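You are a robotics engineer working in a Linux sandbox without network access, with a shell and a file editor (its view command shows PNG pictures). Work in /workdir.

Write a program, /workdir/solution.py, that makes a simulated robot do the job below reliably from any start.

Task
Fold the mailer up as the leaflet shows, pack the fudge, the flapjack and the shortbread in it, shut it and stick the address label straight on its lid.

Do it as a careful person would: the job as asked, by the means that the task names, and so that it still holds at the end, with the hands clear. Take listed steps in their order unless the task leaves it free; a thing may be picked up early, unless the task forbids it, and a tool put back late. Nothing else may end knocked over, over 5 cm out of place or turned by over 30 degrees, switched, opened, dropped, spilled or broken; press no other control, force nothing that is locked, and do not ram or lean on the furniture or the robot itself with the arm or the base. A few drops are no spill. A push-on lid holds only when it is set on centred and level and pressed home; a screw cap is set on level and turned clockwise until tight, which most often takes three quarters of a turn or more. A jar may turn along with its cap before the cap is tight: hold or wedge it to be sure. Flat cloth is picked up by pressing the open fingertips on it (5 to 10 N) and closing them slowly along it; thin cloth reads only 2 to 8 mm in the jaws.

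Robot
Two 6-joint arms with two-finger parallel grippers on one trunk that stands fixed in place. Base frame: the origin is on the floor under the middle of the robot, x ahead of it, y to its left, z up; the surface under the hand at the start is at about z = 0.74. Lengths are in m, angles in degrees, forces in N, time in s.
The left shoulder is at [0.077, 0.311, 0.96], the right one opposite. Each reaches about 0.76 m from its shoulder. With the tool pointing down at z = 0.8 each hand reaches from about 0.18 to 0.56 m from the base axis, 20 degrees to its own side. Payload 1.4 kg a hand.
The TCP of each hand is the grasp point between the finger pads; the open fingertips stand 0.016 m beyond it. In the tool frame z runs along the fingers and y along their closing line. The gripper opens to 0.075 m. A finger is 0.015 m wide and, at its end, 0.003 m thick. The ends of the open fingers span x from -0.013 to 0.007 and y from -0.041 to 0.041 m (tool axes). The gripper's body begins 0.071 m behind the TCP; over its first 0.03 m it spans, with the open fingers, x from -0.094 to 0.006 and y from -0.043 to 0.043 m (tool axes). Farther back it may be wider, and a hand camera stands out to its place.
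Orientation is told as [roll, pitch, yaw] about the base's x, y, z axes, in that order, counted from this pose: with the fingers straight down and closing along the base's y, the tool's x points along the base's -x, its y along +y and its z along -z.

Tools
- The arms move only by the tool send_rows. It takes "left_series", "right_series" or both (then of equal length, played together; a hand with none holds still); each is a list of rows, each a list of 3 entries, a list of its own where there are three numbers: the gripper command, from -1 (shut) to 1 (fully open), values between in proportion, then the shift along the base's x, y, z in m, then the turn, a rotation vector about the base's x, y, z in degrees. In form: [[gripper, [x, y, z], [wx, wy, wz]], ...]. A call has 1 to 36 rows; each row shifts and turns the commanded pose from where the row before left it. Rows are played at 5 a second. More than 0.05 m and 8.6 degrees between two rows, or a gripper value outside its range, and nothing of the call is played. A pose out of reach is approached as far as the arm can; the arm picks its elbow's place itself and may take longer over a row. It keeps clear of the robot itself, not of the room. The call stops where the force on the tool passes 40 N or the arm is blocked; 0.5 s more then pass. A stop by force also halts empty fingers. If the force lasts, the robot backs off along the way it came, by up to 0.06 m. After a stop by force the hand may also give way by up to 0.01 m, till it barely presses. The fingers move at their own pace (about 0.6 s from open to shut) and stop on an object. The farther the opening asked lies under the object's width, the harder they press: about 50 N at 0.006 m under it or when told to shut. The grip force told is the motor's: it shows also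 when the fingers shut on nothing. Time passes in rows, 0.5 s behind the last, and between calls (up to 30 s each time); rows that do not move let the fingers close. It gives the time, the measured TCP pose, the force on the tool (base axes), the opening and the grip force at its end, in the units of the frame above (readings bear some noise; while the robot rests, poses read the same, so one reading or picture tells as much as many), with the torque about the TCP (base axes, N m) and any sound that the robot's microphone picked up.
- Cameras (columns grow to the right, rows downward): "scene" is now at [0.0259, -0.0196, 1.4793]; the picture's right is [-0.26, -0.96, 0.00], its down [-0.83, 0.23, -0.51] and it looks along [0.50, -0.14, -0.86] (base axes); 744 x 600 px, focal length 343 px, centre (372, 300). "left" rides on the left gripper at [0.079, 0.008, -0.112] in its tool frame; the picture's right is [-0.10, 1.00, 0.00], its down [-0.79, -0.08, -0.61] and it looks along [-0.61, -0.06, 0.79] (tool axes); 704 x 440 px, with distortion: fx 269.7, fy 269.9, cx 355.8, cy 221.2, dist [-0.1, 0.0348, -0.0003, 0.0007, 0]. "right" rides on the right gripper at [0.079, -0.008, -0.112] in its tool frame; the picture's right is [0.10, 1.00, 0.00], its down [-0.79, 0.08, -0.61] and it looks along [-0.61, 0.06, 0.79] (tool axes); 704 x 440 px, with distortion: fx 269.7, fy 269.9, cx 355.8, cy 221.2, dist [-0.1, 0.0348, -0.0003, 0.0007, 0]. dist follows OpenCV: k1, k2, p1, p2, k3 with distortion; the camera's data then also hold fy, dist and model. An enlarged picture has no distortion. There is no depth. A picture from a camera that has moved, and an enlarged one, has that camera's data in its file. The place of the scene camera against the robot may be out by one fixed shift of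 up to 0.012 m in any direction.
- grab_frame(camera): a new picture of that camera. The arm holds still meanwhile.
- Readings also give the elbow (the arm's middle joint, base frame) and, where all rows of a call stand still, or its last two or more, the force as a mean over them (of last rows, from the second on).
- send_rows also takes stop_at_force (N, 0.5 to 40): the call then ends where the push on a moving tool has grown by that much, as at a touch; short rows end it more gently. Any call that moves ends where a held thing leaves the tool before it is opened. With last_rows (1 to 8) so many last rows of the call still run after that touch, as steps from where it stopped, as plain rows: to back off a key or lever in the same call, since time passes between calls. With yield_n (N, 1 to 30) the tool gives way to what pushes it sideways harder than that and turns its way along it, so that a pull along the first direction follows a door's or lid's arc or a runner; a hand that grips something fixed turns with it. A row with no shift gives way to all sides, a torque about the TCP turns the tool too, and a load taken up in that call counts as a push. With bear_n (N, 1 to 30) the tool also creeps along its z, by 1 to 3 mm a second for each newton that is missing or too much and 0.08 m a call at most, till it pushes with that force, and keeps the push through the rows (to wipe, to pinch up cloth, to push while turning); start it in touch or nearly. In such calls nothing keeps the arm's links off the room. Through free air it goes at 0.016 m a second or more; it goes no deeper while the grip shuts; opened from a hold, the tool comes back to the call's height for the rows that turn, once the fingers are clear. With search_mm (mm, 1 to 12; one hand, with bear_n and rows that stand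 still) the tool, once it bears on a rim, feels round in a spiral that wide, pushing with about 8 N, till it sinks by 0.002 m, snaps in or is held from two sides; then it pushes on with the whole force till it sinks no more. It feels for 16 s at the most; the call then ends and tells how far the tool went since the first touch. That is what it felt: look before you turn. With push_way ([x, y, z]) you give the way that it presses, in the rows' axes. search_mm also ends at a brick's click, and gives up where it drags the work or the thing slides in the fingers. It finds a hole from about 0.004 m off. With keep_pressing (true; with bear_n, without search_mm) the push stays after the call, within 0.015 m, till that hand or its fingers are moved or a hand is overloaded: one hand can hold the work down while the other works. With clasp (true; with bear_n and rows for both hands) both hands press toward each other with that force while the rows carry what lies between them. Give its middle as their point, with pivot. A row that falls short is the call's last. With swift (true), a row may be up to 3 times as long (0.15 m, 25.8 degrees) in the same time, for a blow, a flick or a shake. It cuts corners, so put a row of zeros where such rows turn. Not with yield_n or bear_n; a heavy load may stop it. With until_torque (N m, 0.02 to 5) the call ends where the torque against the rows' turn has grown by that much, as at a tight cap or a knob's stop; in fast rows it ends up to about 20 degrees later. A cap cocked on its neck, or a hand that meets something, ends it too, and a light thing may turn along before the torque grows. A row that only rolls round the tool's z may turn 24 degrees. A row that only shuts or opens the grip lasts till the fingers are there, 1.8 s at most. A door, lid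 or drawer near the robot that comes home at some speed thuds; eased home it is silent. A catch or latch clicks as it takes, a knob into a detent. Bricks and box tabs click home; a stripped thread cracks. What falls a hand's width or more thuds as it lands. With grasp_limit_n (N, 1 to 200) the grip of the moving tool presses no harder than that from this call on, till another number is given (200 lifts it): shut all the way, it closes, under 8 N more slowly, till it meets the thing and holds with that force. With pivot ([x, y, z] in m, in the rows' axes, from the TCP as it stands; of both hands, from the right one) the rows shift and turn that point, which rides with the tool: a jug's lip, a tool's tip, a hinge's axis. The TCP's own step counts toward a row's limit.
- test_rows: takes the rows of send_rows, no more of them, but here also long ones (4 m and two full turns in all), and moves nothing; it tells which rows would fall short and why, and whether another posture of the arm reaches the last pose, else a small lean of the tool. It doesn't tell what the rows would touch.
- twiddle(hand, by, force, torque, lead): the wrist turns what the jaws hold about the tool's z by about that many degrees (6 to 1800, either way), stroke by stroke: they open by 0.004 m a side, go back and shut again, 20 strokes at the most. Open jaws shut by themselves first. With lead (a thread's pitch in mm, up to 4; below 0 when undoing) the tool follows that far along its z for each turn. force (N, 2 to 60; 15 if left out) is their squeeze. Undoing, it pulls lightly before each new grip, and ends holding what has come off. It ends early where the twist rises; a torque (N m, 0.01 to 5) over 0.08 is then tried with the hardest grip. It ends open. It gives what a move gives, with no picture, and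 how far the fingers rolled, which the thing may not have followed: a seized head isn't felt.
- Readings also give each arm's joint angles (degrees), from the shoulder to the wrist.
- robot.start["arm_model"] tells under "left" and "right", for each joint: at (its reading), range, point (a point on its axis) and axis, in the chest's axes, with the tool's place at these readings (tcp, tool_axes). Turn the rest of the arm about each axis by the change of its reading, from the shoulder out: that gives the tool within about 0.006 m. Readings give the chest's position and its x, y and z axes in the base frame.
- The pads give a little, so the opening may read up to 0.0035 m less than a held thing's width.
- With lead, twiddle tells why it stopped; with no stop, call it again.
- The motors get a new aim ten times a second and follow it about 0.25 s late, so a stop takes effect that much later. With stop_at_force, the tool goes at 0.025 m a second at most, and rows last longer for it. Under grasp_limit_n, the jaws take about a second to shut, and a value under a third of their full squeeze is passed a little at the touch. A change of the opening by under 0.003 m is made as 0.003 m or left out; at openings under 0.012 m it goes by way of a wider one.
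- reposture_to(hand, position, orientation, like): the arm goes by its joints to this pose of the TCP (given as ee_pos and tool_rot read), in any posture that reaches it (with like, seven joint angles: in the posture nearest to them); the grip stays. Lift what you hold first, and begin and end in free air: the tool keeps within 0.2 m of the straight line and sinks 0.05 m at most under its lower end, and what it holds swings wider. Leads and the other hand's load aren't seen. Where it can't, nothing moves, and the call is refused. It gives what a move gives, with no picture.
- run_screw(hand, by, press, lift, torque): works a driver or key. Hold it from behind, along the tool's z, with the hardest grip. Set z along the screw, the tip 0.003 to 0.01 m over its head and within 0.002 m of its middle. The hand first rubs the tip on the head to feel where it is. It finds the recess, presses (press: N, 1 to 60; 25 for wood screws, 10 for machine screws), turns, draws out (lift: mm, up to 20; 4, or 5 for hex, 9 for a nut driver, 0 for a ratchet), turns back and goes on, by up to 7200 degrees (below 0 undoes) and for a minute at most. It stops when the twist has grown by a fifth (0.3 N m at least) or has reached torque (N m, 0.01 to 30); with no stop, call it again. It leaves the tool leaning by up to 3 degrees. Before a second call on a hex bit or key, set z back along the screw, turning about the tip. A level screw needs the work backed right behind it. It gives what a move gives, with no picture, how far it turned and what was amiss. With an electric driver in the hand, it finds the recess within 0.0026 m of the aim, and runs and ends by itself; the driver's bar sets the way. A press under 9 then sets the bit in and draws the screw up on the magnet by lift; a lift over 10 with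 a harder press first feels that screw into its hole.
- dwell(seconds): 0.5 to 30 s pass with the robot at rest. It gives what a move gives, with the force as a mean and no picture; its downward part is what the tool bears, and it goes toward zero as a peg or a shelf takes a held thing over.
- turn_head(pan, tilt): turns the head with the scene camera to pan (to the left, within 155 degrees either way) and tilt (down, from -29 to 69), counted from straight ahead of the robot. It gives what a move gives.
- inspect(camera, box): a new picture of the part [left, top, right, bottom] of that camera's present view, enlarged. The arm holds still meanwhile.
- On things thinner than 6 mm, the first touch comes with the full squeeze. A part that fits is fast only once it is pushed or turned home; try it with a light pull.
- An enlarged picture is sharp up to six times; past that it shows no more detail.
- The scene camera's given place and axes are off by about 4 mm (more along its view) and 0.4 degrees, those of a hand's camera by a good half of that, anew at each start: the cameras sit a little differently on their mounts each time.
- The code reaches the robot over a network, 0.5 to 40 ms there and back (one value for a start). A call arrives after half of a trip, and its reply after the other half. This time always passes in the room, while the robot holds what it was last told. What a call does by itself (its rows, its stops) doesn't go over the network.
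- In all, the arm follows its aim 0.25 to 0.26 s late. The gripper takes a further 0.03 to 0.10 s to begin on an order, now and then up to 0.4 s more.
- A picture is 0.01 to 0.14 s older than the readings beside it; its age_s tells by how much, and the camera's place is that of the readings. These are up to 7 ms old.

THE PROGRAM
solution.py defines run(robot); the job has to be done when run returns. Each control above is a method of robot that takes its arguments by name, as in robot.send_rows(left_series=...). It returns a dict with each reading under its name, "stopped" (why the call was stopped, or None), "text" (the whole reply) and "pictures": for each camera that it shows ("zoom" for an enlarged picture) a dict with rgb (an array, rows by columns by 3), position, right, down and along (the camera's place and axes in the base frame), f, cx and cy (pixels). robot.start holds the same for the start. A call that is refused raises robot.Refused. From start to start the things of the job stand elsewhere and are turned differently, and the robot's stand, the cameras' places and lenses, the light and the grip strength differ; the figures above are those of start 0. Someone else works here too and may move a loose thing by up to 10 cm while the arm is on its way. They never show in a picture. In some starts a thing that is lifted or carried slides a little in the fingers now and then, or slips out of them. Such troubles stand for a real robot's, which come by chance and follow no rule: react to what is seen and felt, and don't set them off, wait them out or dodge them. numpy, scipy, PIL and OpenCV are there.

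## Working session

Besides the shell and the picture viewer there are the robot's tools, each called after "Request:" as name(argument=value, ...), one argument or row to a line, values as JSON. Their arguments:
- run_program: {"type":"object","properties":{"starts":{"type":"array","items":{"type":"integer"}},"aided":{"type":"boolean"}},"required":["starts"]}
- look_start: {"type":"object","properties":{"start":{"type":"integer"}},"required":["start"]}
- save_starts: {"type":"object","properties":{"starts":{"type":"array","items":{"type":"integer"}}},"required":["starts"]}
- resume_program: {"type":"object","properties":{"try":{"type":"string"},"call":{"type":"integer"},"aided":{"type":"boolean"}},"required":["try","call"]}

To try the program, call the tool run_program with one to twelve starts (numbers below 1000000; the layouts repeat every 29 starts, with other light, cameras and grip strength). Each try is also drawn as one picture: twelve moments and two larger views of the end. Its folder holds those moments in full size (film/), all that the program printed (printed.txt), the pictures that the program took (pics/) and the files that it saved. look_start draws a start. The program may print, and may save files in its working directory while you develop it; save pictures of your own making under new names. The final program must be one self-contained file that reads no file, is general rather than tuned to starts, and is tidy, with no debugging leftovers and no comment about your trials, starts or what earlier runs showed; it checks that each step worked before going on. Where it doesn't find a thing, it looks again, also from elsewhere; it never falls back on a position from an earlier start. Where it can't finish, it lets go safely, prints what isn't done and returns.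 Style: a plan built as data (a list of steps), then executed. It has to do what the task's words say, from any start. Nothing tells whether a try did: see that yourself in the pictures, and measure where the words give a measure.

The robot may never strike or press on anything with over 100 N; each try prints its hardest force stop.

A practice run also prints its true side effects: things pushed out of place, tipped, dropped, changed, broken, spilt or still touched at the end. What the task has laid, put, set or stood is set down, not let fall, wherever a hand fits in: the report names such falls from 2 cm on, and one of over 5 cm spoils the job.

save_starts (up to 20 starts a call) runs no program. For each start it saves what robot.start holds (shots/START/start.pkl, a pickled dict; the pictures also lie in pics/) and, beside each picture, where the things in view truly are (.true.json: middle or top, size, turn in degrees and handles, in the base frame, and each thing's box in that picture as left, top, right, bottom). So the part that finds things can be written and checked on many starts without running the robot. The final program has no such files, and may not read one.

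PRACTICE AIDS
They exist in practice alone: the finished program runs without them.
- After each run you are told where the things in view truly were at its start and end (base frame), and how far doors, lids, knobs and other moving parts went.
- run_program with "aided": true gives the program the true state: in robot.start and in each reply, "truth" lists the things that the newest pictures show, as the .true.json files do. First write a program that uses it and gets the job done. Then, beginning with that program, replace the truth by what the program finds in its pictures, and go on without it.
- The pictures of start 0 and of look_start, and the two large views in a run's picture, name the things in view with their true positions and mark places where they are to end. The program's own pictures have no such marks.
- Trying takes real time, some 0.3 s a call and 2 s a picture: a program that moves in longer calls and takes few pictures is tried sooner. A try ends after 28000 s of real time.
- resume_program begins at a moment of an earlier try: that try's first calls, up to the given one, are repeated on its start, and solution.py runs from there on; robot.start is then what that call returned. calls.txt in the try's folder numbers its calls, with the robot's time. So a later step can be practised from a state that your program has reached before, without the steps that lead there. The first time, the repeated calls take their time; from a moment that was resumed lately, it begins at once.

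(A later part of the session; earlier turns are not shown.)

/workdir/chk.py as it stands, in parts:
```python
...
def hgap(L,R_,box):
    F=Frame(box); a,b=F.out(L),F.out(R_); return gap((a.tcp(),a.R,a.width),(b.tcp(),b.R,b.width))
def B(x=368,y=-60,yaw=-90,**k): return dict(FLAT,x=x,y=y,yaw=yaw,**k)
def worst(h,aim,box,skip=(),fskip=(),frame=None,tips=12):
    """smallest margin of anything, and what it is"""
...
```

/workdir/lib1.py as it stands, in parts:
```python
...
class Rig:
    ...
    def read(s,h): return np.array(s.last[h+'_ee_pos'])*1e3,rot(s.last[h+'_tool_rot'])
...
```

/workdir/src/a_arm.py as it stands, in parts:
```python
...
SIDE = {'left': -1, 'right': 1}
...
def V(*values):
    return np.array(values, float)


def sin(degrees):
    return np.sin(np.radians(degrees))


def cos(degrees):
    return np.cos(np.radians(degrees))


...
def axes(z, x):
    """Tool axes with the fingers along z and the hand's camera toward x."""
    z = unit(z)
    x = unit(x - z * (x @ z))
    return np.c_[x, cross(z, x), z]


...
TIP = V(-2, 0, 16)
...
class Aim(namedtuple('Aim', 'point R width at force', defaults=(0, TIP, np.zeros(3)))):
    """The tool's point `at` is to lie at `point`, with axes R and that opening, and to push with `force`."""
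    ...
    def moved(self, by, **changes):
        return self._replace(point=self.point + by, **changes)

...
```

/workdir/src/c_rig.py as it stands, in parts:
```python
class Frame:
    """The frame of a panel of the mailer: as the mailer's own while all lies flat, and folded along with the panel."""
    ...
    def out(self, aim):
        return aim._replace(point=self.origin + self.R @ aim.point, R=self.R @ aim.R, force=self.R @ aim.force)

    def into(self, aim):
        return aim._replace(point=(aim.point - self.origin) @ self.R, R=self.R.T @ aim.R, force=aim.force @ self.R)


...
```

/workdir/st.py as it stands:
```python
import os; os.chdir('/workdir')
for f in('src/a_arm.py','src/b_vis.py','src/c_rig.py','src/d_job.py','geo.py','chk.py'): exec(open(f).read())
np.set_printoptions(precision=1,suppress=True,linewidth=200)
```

```bash
cd /workdir
cat > t7.py <<'E'
exec(open('st.py').read())
DONE={k+s:90 for k in('outer','top','inner','fear','bear') for s in'LR'}
for sl,gu,gv in((10,78,36),(18,78,34),(4,78,38)):
  for x0 in(380,410):
    for y0 in(-110,-50,0):
        w=[]
        for lam,wg,wd,bk in((0,0,30,70),(0,0,30,0),(0,0,3,0),(0,33,3,0),(0,66,3,0),(0,98,3,0),(22,98,3,0),(45,98,3,0),(45,92,20,0),(45,92,20,50)):
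            b=B(x=x0,y=y0,back=88,front=90,lid=lam+2,wingL=wg,wingR=wg,**DONE); F=Frame(b); A={}
            for h,s in SIDE.items():
                n='wing'+'LR'[s>0]
                a=F.into(Frame(b,n).out(Aim(V(s*(86.8+gv),131+gu,1.5),axes(V(-s*sin(sl),-cos(sl),0),-s*X),wd))); A[h]=a=a.moved(-bk*a.R[:,2])
                m=worst(h,a,b,fskip=(n,)); w.append((m[0],h[0],lam,wg,m[1]))
            w.append((hgap(A['left'],A['right'],b)-10,'-',lam,wg,'gap'))
        w.sort(); print(sl,x0,y0,*['%3.0f %s %d/%d %-14s'%x for x in w[:4]])
E
python3 t7.py
```

```text
10 380 -110 -76 r 0/66 J6             -64 l 0/66 J6             -63 l 0/33 J6             -53 r 45/92 J6            
10 380 -50 -93 r 0/66 J6             -74 l 0/66 J6             -51 l 0/33 J6             -37 r 45/92 J6            
10 380 0 -85 r 0/66 J6             -85 l 0/66 J6             -40 - 45/98 gap            -40 l 0/33 J6            
10 410 -110 -75 r 0/66 J6             -68 l 0/66 J6             -60 r 45/92 J6             -59 l 0/33 J6            
10 410 -50 -90 r 0/66 J6             -78 l 0/66 J6             -48 l 0/33 J6             -45 r 45/92 J6            
10 410 0 -88 r 0/66 J6             -88 l 0/66 J6             -38 l 0/33 J6             -38 r 0/33 J6            
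18 380 -110 -76 r 0/66 J6             -64 l 0/66 J6             -62 l 0/33 J6             -59 r 45/92 J6            
18 380 -50 -93 r 0/66 J6             -74 l 0/66 J6             -50 l 0/33 J6             -43 r 45/92 J6            
18 380 0 -84 r 0/66 J6             -84 l 0/66 J6             -45 - 22/98 gap            -41 - 45/98 gap           
18 410 -110 -74 r 0/66 J6             -68 l 0/66 J6             -65 r 45/92 J6             -59 l 0/33 J6            
18 410 -50 -90 r 0/66 J6             -78 l 0/66 J6             -52 r 45/92 J6             -47 l 0/33 J6            
18 410 0 -88 l 0/66 J6             -88 r 0/66 J6             -42 r 45/92 J6             -42 l 45/92 J6            
4 380 -110 -77 r 0/66 J6             -65 l 0/66 J6             -64 l 0/33 J6             -51 r 45/92 J6            
4 380 -50 -93 r 0/66 J6             -75 l 0/66 J6             -53 l 0/33 J6             -36 r 0/98 J6            
4 380 0 -85 l 0/66 J6             -85 r 0/66 J6             -42 l 0/33 J6             -42 r 0/33 J6            
4 410 -110 -75 r 0/66 J6             -69 l 0/66 J6             -60 l 0/33 J6             -57 r 45/92 J6            
4 410 -50 -90 r 0/66 J6             -79 l 0/66 J6             -50 l 0/33 J6             -41 r 45/92 J6            
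4 410 0 -88 l 0/66 J6             -88 r 0/66 J6             -40 l 0/33 J6             -40 r 0/33 J6            
```

```bash
cd /workdir; ls; wc -l src/*.py
```

```text
chk.py
d.py
dry.py
e.py
e2.py
fitarm.py
fitbody.py
geo.py
kin.py
lay.py
lay2.py
lg
lib0.py
lib1.py
mk
mock.py
mont.py
ops.py
pics
rect.py
runs
shots
solution.py
spheres.npy
src
st.py
start0
t1.py
t2.py
t3.py
t4.py
t5.py
t6.py
t7.py
tail.py
vis.py
vt.py
  192 src/a_arm.py
  291 src/b_vis.py
  209 src/c_rig.py
  307 src/d_job.py
   82 src/dev.py
 1081 total
```

```bash
cd /workdir; cat src/a_arm.py
```

```text
"""Folds a roll-end mailer, packs three sweets in it, shuts it and labels it.

Lengths are in mm, angles in degrees, forces in N. The mailer's own frame has its origin under the
middle of its base, X to the right, Y toward the lid and Z up.
"""
import copy
import re
from collections import namedtuple

import cv2
import numpy as np
from scipy.spatial.transform import Rotation

X, Y, Z = np.eye(3)
SIDE = {'left': -1, 'right': 1}
OTHER = {'left': 'right', 'right': 'left'}


class Trouble(Exception):
    """A step did not work."""


def V(*values):
    return np.array(values, float)


def sin(degrees):
    return np.sin(np.radians(degrees))


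def cos(degrees):
    return np.cos(np.radians(degrees))


def atan(y, x):
    return np.degrees(np.arctan2(y, x))


def norm(v):
    return float(np.linalg.norm(v))


def unit(v):
    return np.asarray(v, float) / norm(v)


def cross(a, b):
    return V(a[1] * b[2] - a[2] * b[1], a[2] * b[0] - a[0] * b[2], a[0] * b[1] - a[1] * b[0])


def spin(axis, degrees):
    k = np.array([[0, -axis[2], axis[1]], [axis[2], 0, -axis[0]], [-axis[1], axis[0], 0]])
    return np.eye(3) + sin(degrees) * k + (1 - cos(degrees)) * k @ k


def Rw(vector):
    return Rotation.from_rotvec(vector, degrees=True).as_matrix()


def wof(R):
    return Rotation.from_matrix(R).as_rotvec(degrees=True)


def axes(z, x):
    """Tool axes with the fingers along z and the hand's camera toward x."""
    z = unit(z)
    x = unit(x - z * (x @ z))
    return np.c_[x, cross(z, x), z]


# ---------------------------------------------------------------- the arms
UPPER_ARM, FOREARM, WRIST, HAND, HAND_OFFSET = 264, 252.2, 73.9, 166.1, 44.7
JOINT_RANGE = np.array([[-148, 173], [-88, 118], [2, 175], [-87, 87], [3, 177], [-117, 117]])
SERVO = V(80, 80, 80, 20, 10, 10) * 1e3 * np.pi / 180      # N mm for each degree of lag
GEARS = V(40, 40, 40, 2.5, 2.5, 2.5) * 1e3                 # N mm for each degree that the motors do not read
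TIP = V(-2, 0, 16)
OPEN = 75


def arm_shape(hand, p, R):
    """Joint angles, spare reach, and a point and an axis for each joint, with the TCP at p."""
    s, z = SIDE[hand], R[:, 2]
    root, knuckle = V(60, -300 * s, 960), p - z * HAND - R[:, 0] * HAND_OFFSET
    pan = atan(knuckle[1] - root[1], knuckle[0] - root[0])
    ahead, left = V(cos(pan), sin(pan), 0), V(-sin(pan), cos(pan), 0)
    u = unit(z - left * (z @ left))
    shoulder, wrist = root + 20 * ahead, knuckle - u * WRIST
    r, height = (wrist - shoulder) @ ahead, wrist[2] - shoulder[2]
    spare = UPPER_ARM + FOREARM - np.hypot(r, height)
    span = min(np.hypot(r, height), UPPER_ARM + FOREARM - 1e-3)
    rise = atan(height, r) + np.degrees(np.arccos(np.clip((UPPER_ARM ** 2 + span ** 2 - FOREARM ** 2) / (2 * UPPER_ARM * span), -1, 1)))
    elbow = shoulder + UPPER_ARM * (ahead * cos(rise) + Z * sin(rise))
    dip = atan(elbow[2] - wrist[2], (wrist - elbow) @ ahead)
    k = cross(u, left)
    joints = V(s * pan, 90 - rise, 13.8 + rise + dip, atan(-u[2], u @ ahead) - dip - 13.76,
               90 - s * np.degrees(np.arcsin(np.clip(z @ left, -1, 1))), s * atan(R[:, 0] @ cross(k, z), -R[:, 0] @ k))
    return joints, spare, np.array([root, shoulder, elbow, wrist, knuckle, knuckle]), np.array([Z, left, left, left, k, z])


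def jacobian(hand, p, R, point):
    """Shift of the point and turn of the tool for a degree of each joint."""
    _, _, points, directions = arm_shape(hand, p, R)
    return np.r_[np.cross(directions, point - points).T * np.pi / 180, directions.T]


def bent(hand, p, R, change):
    """The pose after each joint has turned by so many degrees."""
    _, _, points, directions = arm_shape(hand, p, R)
    for point, direction, angle in reversed(list(zip(points, directions, change))):
        turn = spin(direction, angle)
        p, R = point + turn @ (p - point), turn @ R
    return p, R


class Aim(namedtuple('Aim', 'point R width at force', defaults=(0, TIP, np.zeros(3)))):
    """The tool's point `at` is to lie at `point`, with axes R and that opening, and to push with `force`."""

    def tcp(self):
        return self.point - self.R @ self.at

    def about(self, at):
        return self._replace(point=self.tcp() + self.R @ at, at=at)

    def moved(self, by, **changes):
        return self._replace(point=self.point + by, **changes)

    def toward(self, other, u):
        start = self.about(other.at)
        return Aim(start.point + u * (other.point - start.point), Rw(u * wof(other.R @ self.R.T)) @ self.R,
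                   self.width + u * (other.width - self.width), other.at, self.force + u * (other.force - self.force))


class Arm:
    """Keeps apart where a hand truly is, what its motors read and what they are told."""

    def __init__(self, hand, reading):
        self.hand = hand
        self.offsets, self.mount, self.trim = np.zeros(6), np.zeros(6), np.zeros(6)
        self.aim = Aim(np.zeros(3), np.eye(3), reading[hand + '_gripper_width'] * 1e3)
        self.take(reading)
        self.restart()

    def take(self, reading):
        turn = Rotation.from_euler('xyz', reading[self.hand + '_tool_rot'], degrees=True).as_matrix()
        self.read = np.array(reading[self.hand + '_ee_pos']) * 1e3, turn @ np.diag([-1., 1, -1])
        self.width = reading[self.hand + '_gripper_width'] * 1e3
        self.force = np.array(reading[self.hand + '_force'])

    def restart(self):
        self.told, self.trim = self.read, np.zeros(6)
        self.aim = self.aim._replace(force=np.zeros(3))
        self.aim = self.now()

    def torques(self, aim):
        return jacobian(self.hand, aim.tcp(), aim.R, aim.point)[:3].T @ aim.force * 180 / np.pi

    def now(self, at=None):
        """Where the hand truly is."""
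        at = self.aim.at if at is None else at
        load = self.torques(self.aim) / GEARS if self.aim.force.any() else 0
        p, R = bent(self.hand, *self.read, self.offsets - load)
        return self.aim._replace(point=p + R @ at, R=R, at=at)

    def order(self, aim):
        """The pose to tell the motors, so that the hand truly meets the aim and pushes as it says; the wrist may give up a few degrees."""
        s = SIDE[self.hand]
        p, R = bent(self.hand, aim.tcp(), aim.R, self.trim - self.offsets + self.torques(aim) * (1 / SERVO + 1 / GEARS))
        for _ in range(3):
            joints = arm_shape(self.hand, p, R)[0]
            over = np.clip(np.clip(joints, *JOINT_RANGE.T) - joints, -4, 4) * V(0, 0, 0, 1, -s, s)
            if over.any():
                eased = bent(self.hand, p, R, over)[1]
                p, R = p + (R - eased) @ aim.at, eased
        return p, R

    def between(self, a, b, u):
        """The aim part of the way from a to b. Wide turns go as the joints would, which keeps the wrist in its range."""
        aim, s = a.toward(b, u), SIDE[self.hand]
        if u < 1 and norm(wof(b.R @ a.R.T)) > 35:
            change = arm_shape(self.hand, b.tcp(), b.R)[0] - arm_shape(self.hand, a.tcp(), a.R)[0]
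            return aim._replace(R=bent(self.hand, a.tcp(), a.R, u * change * V(s, 1, 1, 1, -s, s))[1])
        return aim

    def miss(self):
        now = self.now()
        return np.r_[self.aim.point - now.point, wof(self.aim.R @ now.R.T)]

    def retrim(self):
        J = jacobian(self.hand, self.aim.tcp(), self.aim.R, self.aim.point) * V(1, 1, 1, 3, 3, 3)[:, None]
        self.trim = np.clip(self.trim + .8 * np.linalg.solve(J.T @ J + .2 * np.eye(6), J.T @ (self.miss() * V(1, 1, 1, 3, 3, 3))), -4, 4)
```

```bash
cd /workdir; cat src/c_rig.py
```

```text
class Frame:
    """The frame of a panel of the mailer: as the mailer's own while all lies flat, and folded along with the panel."""

    def __init__(self, box, panel='base'):
        self.R, middle = (each[NAMES.index(panel)] for each in place_panels(box))
        self.origin = middle - self.R[:, 2] * CARD / 2

    def out(self, aim):
        return aim._replace(point=self.origin + self.R @ aim.point, R=self.R @ aim.R, force=self.R @ aim.force)

    def into(self, aim):
        return aim._replace(point=(aim.point - self.origin) @ self.R, R=self.R.T @ aim.R, force=aim.force @ self.R)


ROOM = Frame(dict(FLAT, x=0, y=0, yaw=-90))
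# Hand poses for calibration: distance ahead, distance aside, height, lean aside, lean ahead, roll.
LOOKOUTS = ((410, 110, 145, 40, 10, 235), (340, 155, 125, 35, -20, 215), (420, 130, 130, -10, -10, 190),
            (385, 185, 130, 40, 10, 100), (310, 150, 145, 10, -25, 65))


class Rig:
    """Moves the hands and keeps track of the mailer."""

    def __init__(self, robot):
        self.robot = robot
        self.arm = {hand: Arm(hand, robot.start) for hand in SIDE}
        self.box, self.overview, self.scene_shift, self.grips = None, None, np.zeros(6), {}

    @property
    def frame(self):
        return Frame(dict(self.box, z=0, roll=0, pitch=0))

    def on(self, panel, aim, **changes):
        """An aim at the flat blank, carried along with that panel."""
        return self.frame.into(Frame(dict(self.box, **changes), panel).out(aim))

    def aim(self, hand):
        return self.frame.into(self.arm[hand].aim)

    def now(self, hand, at=None):
        return self.frame.into(self.arm[hand].now(at))

    def reaches(self, hand, aim):
        joints, spare, _, _ = arm_shape(hand, *self.arm[hand].order(self.frame.out(aim)))
        return spare > 3 and (joints > JOINT_RANGE[:, 0] + 1).all() and (joints < JOINT_RANGE[:, 1] - 1).all()

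    def take(self, reply):
        for arm in self.arm.values():
            arm.take(reply)
        return reply

    def move(self, paths, frame=None, step=35, turn=7, rest=0, **options):
        """Leads each hand through its aims, both in time with each other; step and turn are the most for one row."""
        frame = frame or self.frame
        aims = {hand: [self.arm[hand].aim] for hand in paths}
        for k in range(max(map(len, paths.values()))):
            legs = {hand: (aims[hand][-1], frame.out(path[min(k, len(path) - 1)])) for hand, path in paths.items()}
            count = int(np.ceil(max(max(norm(b.point - a.about(b.at).point) / step, norm(wof(b.R @ a.R.T)) / turn, .1) for a, b in legs.values())))
            for hand, (a, b) in legs.items():
                aims[hand] += [self.arm[hand].between(a, b, (j + 1) / count) for j in range(count)]
        queue = [dict(zip(aims, now)) for now in zip(*aims.values())][1:]
        queue += queue[-1:] * rest
        while queue:
            rows, done = self.rows(queue)
            reply = self.take(self.robot.send_rows(**{hand + '_series': [row[hand] for row in rows] for hand in queue[0]}, **options))
            stop = reply['stopped'] or ('out of reach' in reply['text'] and 'out of reach')
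            if stop:
                row = re.search(r'row (\d+)', reply['text'])
                done = done[:int(row.group(1)) if row else 1]
            for hand, arm in self.arm.items():
                arm.aim = queue[done[-1]].get(hand, arm.aim)
                arm.told = arm.read if stop else arm.order(arm.aim) if hand in queue[0] else arm.told
            queue = queue[done[-1] + 1:]
            if stop and 'left the tool' not in stop:
                for arm in self.arm.values():
                    arm.restart()
                raise Trouble('the arm was stopped: ' + stop)

    def rows(self, queue):
        """The rows of one call that lead through the first aims of the queue, and the aim that each row leads to."""
        told, rows, done = {hand: self.arm[hand].told for hand in queue[0]}, [], []
        for k, aims in enumerate(queue):
            goal = {hand: self.arm[hand].order(aim) for hand, aim in aims.items()}
            steps = {hand: (goal[hand][0] - told[hand][0], wof(goal[hand][1] @ told[hand][1].T)) for hand in aims}
            parts = int(max(max(norm(shift) / 49, norm(swing) / 8.5) for shift, swing in steps.values())) + 1
            if len(rows) + parts > 36:
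                break
            rows += [{hand: [float(np.clip(aims[hand].width / OPEN * 2 - 1, -1, 1)), (shift / parts / 1e3).tolist(), (swing / parts).tolist()]
                      for hand, (shift, swing) in steps.items()}] * parts
            done += [k] * parts
            told = goal
        return rows, done

    def settle(self, *hands, within=1.5):
        """Takes out what the hands hang short of their aims."""
        for _ in range(3):
            off = [hand for hand in hands if norm(self.arm[hand].miss() * V(1, 1, 1, 2, 2, 2)) > within]
            if not off:
                return
            for hand in off:
                self.arm[hand].retrim()
            self.move({hand: [ROOM.into(self.arm[hand].aim)] for hand in off}, ROOM, rest=1)

    def insist(self, hand, way, within=3, most=8):
        """Pushes harder, or less hard, along that way till the hand is level with its aim."""
        extra = 0
        for _ in range(4):
            short = (self.aim(hand).point - self.now(hand).point) @ way
            more = np.clip(extra + short * (.25 + .25 * way[2] ** 2), -most, most) - extra
            if abs(short) < within or abs(more) < .3:
                break
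            extra += more
            self.move({hand: [self.aim(hand)._replace(force=self.aim(hand).force + more * way)]}, rest=1)
        return abs(short) < within

    def attach(self, hand, panel):
        """Notes where the jaws have shut on an upright panel, and that the panel now lies between them."""
        held = Frame(self.box, panel)
        normal, now = held.R[:, 2] * V(1, 1, 0), self.arm[hand].now()
        self.shift(normal * (held.into(now).point[2] - CARD / 2) / (normal @ normal) @ self.frame.R)
        self.grips[hand] = panel, Frame(self.box, panel).into(now._replace(R=self.arm[hand].aim.R))

    def carry(self, hand, **changes):
        return self.on(*self.grips[hand], **changes)

    def shift(self, by):
        self.box['x'], self.box['y'] = (self.frame.origin + self.frame.R @ by)[:2]

    def park(self, *hands):
        hands = hands or SIDE
        for hand in hands:
            self.arm[hand].trim = np.zeros(6)
        self.move({hand: [Aim(V(SIDE[hand] * 360, 290, 210), axes(-Z, V(SIDE[hand], -1, 0)))] for hand in hands}, ROOM)

    # ------------------------------------------------------------ looking
    def scene(self):
        self.overview = self.robot.grab_frame(camera='scene')['pictures']['scene']
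        view = View(self.overview)
        view.move(self.scene_shift)
        return view

    def zoom(self, centre, radius):
        """An enlarged scene picture round that place of the base frame."""
        wide = View(self.overview)
        u, v = wide.project(centre)
        half = min(wide.f[0] * radius / ((centre - wide.eye) @ wide.R[2]), 290)
        u, v = np.clip(u, half * 1.24, wide.rgb.shape[1] - half * 1.24), np.clip(v, half, wide.rgb.shape[0] - half)
        view = View(self.robot.inspect(camera='scene', box=[int(u - half * 1.24), int(v - half), int(u + half * 1.24), int(v + half)])['pictures']['zoom'])
        view.move(self.scene_shift)
        return view

    def hand_view(self, hand, corrected=True):
        view, arm = View(self.robot.grab_frame(camera=hand)['pictures'][hand]), self.arm[hand]
        if corrected:
            (p, R), now = arm.read, arm.now(np.zeros(3))
            view.eye = now.point + now.R @ ((view.eye - p) @ R + arm.mount[:3])
            view.R = view.R @ R @ Rw(arm.mount[3:]).T @ now.R.T
        return view

    def find_blank(self, **slack):
        box = search_blank(self.scene())
        view = self.zoom(Frame(box).out(Aim(V(0, 80, 0), np.eye(3))).point, 290)
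        box, shift, share, _ = fit(view, box, dict(x=20, y=20, yaw=4, **slack), (12, 8, 5, 3, 1.5, 1.2))
        if share < .45:
            raise Trouble('the flat mailer is not to be seen')
        self.box, self.scene_shift = box, self.scene_shift + shift

    def look(self, guesses=({},), **slack):
        """Brings the mailer's place and the named angles up to date from the scene camera, by the guess that fits best."""
        view = self.zoom(self.frame.origin + self.frame.R @ V(0, 40, 70), 250)
        fits = [fit(view, dict(self.box, **guess), {'x': 10, 'y': 10, 'yaw': 3, **slack}, (12, 8, 5, 3, 1.5, 1.2)) for guess in guesses]
        self.box, _, share, doubt = max(fits, key=lambda each: each[2])
        return share

    def wait(self, seconds):
        self.take(self.robot.dwell(seconds=seconds))

    def calibrate(self):
        """Learns each joint's reading error, and where the cameras sit, from hand pictures of the flat mailer."""
        weights, lines, values = V(1, 1, 1, 5, 5, 5), [], []
        centre = V(self.box['x'], self.box['y'], TABLE)
        for ahead, aside, height, lean, pitch, roll in LOOKOUTS:
            self.move({hand: [Aim(V(s * aside - .7 * self.box['y'], ahead, height),
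                                  spin(Y, s * lean) @ spin(X, -pitch) @ axes(-Z, V(s * sin(roll), cos(roll), 0)), at=np.zeros(3))]
                       for hand, s in SIDE.items()}, ROOM, rest=1)
            for k, hand in enumerate(SIDE):
                view, (p, R) = self.hand_view(hand, False), self.arm[hand].read
                _, shift, share, doubt = fit(view, self.box, dict(ex=10, ey=10, ez=8, wx=4, wy=4, wz=4), (24, 16, 10, 10, 6, 6, 3, 3, 1.5, 1.2))
                if share > .42 and max(doubt.values()) < 2.5:
                    line = np.zeros((6, 27))
                    line[:, 12 * k:12 * k + 12] = np.c_[jacobian(hand, p, R, view.eye), np.kron(np.eye(2), R)]
                    line[:, 24:] = -np.c_[np.r_[X, 0, 0, 0], np.r_[Y, 0, 0, 0], np.r_[cross(Z, view.eye - centre) * np.pi / 180, Z]]
                    lines.append(line * weights[:, None])
                    values.append(shift * weights)
        A, b = np.array(lines), np.array(values)
        spread = np.r_[np.tile([.6, .6, .6, 3, 3, 3, 2.5, 2.5, 2.5, .25, .25, .25], 2), 10, 10, .4]
        if min(A[:, 0, 0].astype(bool).sum(), A[:, 0, 12].astype(bool).sum()) < 4:
            raise Trouble('the hand cameras did not see the mailer')
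        x = np.linalg.solve(np.einsum('nij,nik->jk', A, A) + np.diag(spread ** -2.), np.einsum('nij,ni->j', A, b))
        if np.sqrt(np.mean((A @ x - b) ** 2)) > 1.6:
            raise Trouble('the hand pictures do not agree')
        for k, arm in enumerate(self.arm.values()):
            arm.offsets, arm.mount = x[12 * k:12 * k + 6], x[12 * k + 6:12 * k + 12]
            arm.aim = arm.now()
        eye = View(self.overview).eye + self.scene_shift[:3]
        self.scene_shift += np.r_[V(*x[24:26], 0) + cross(Z, eye - centre) * np.radians(x[26]), 0, 0, x[26]]
        self.box.update(x=self.box['x'] + x[24], y=self.box['y'] + x[25], yaw=self.box['yaw'] + x[26])
```

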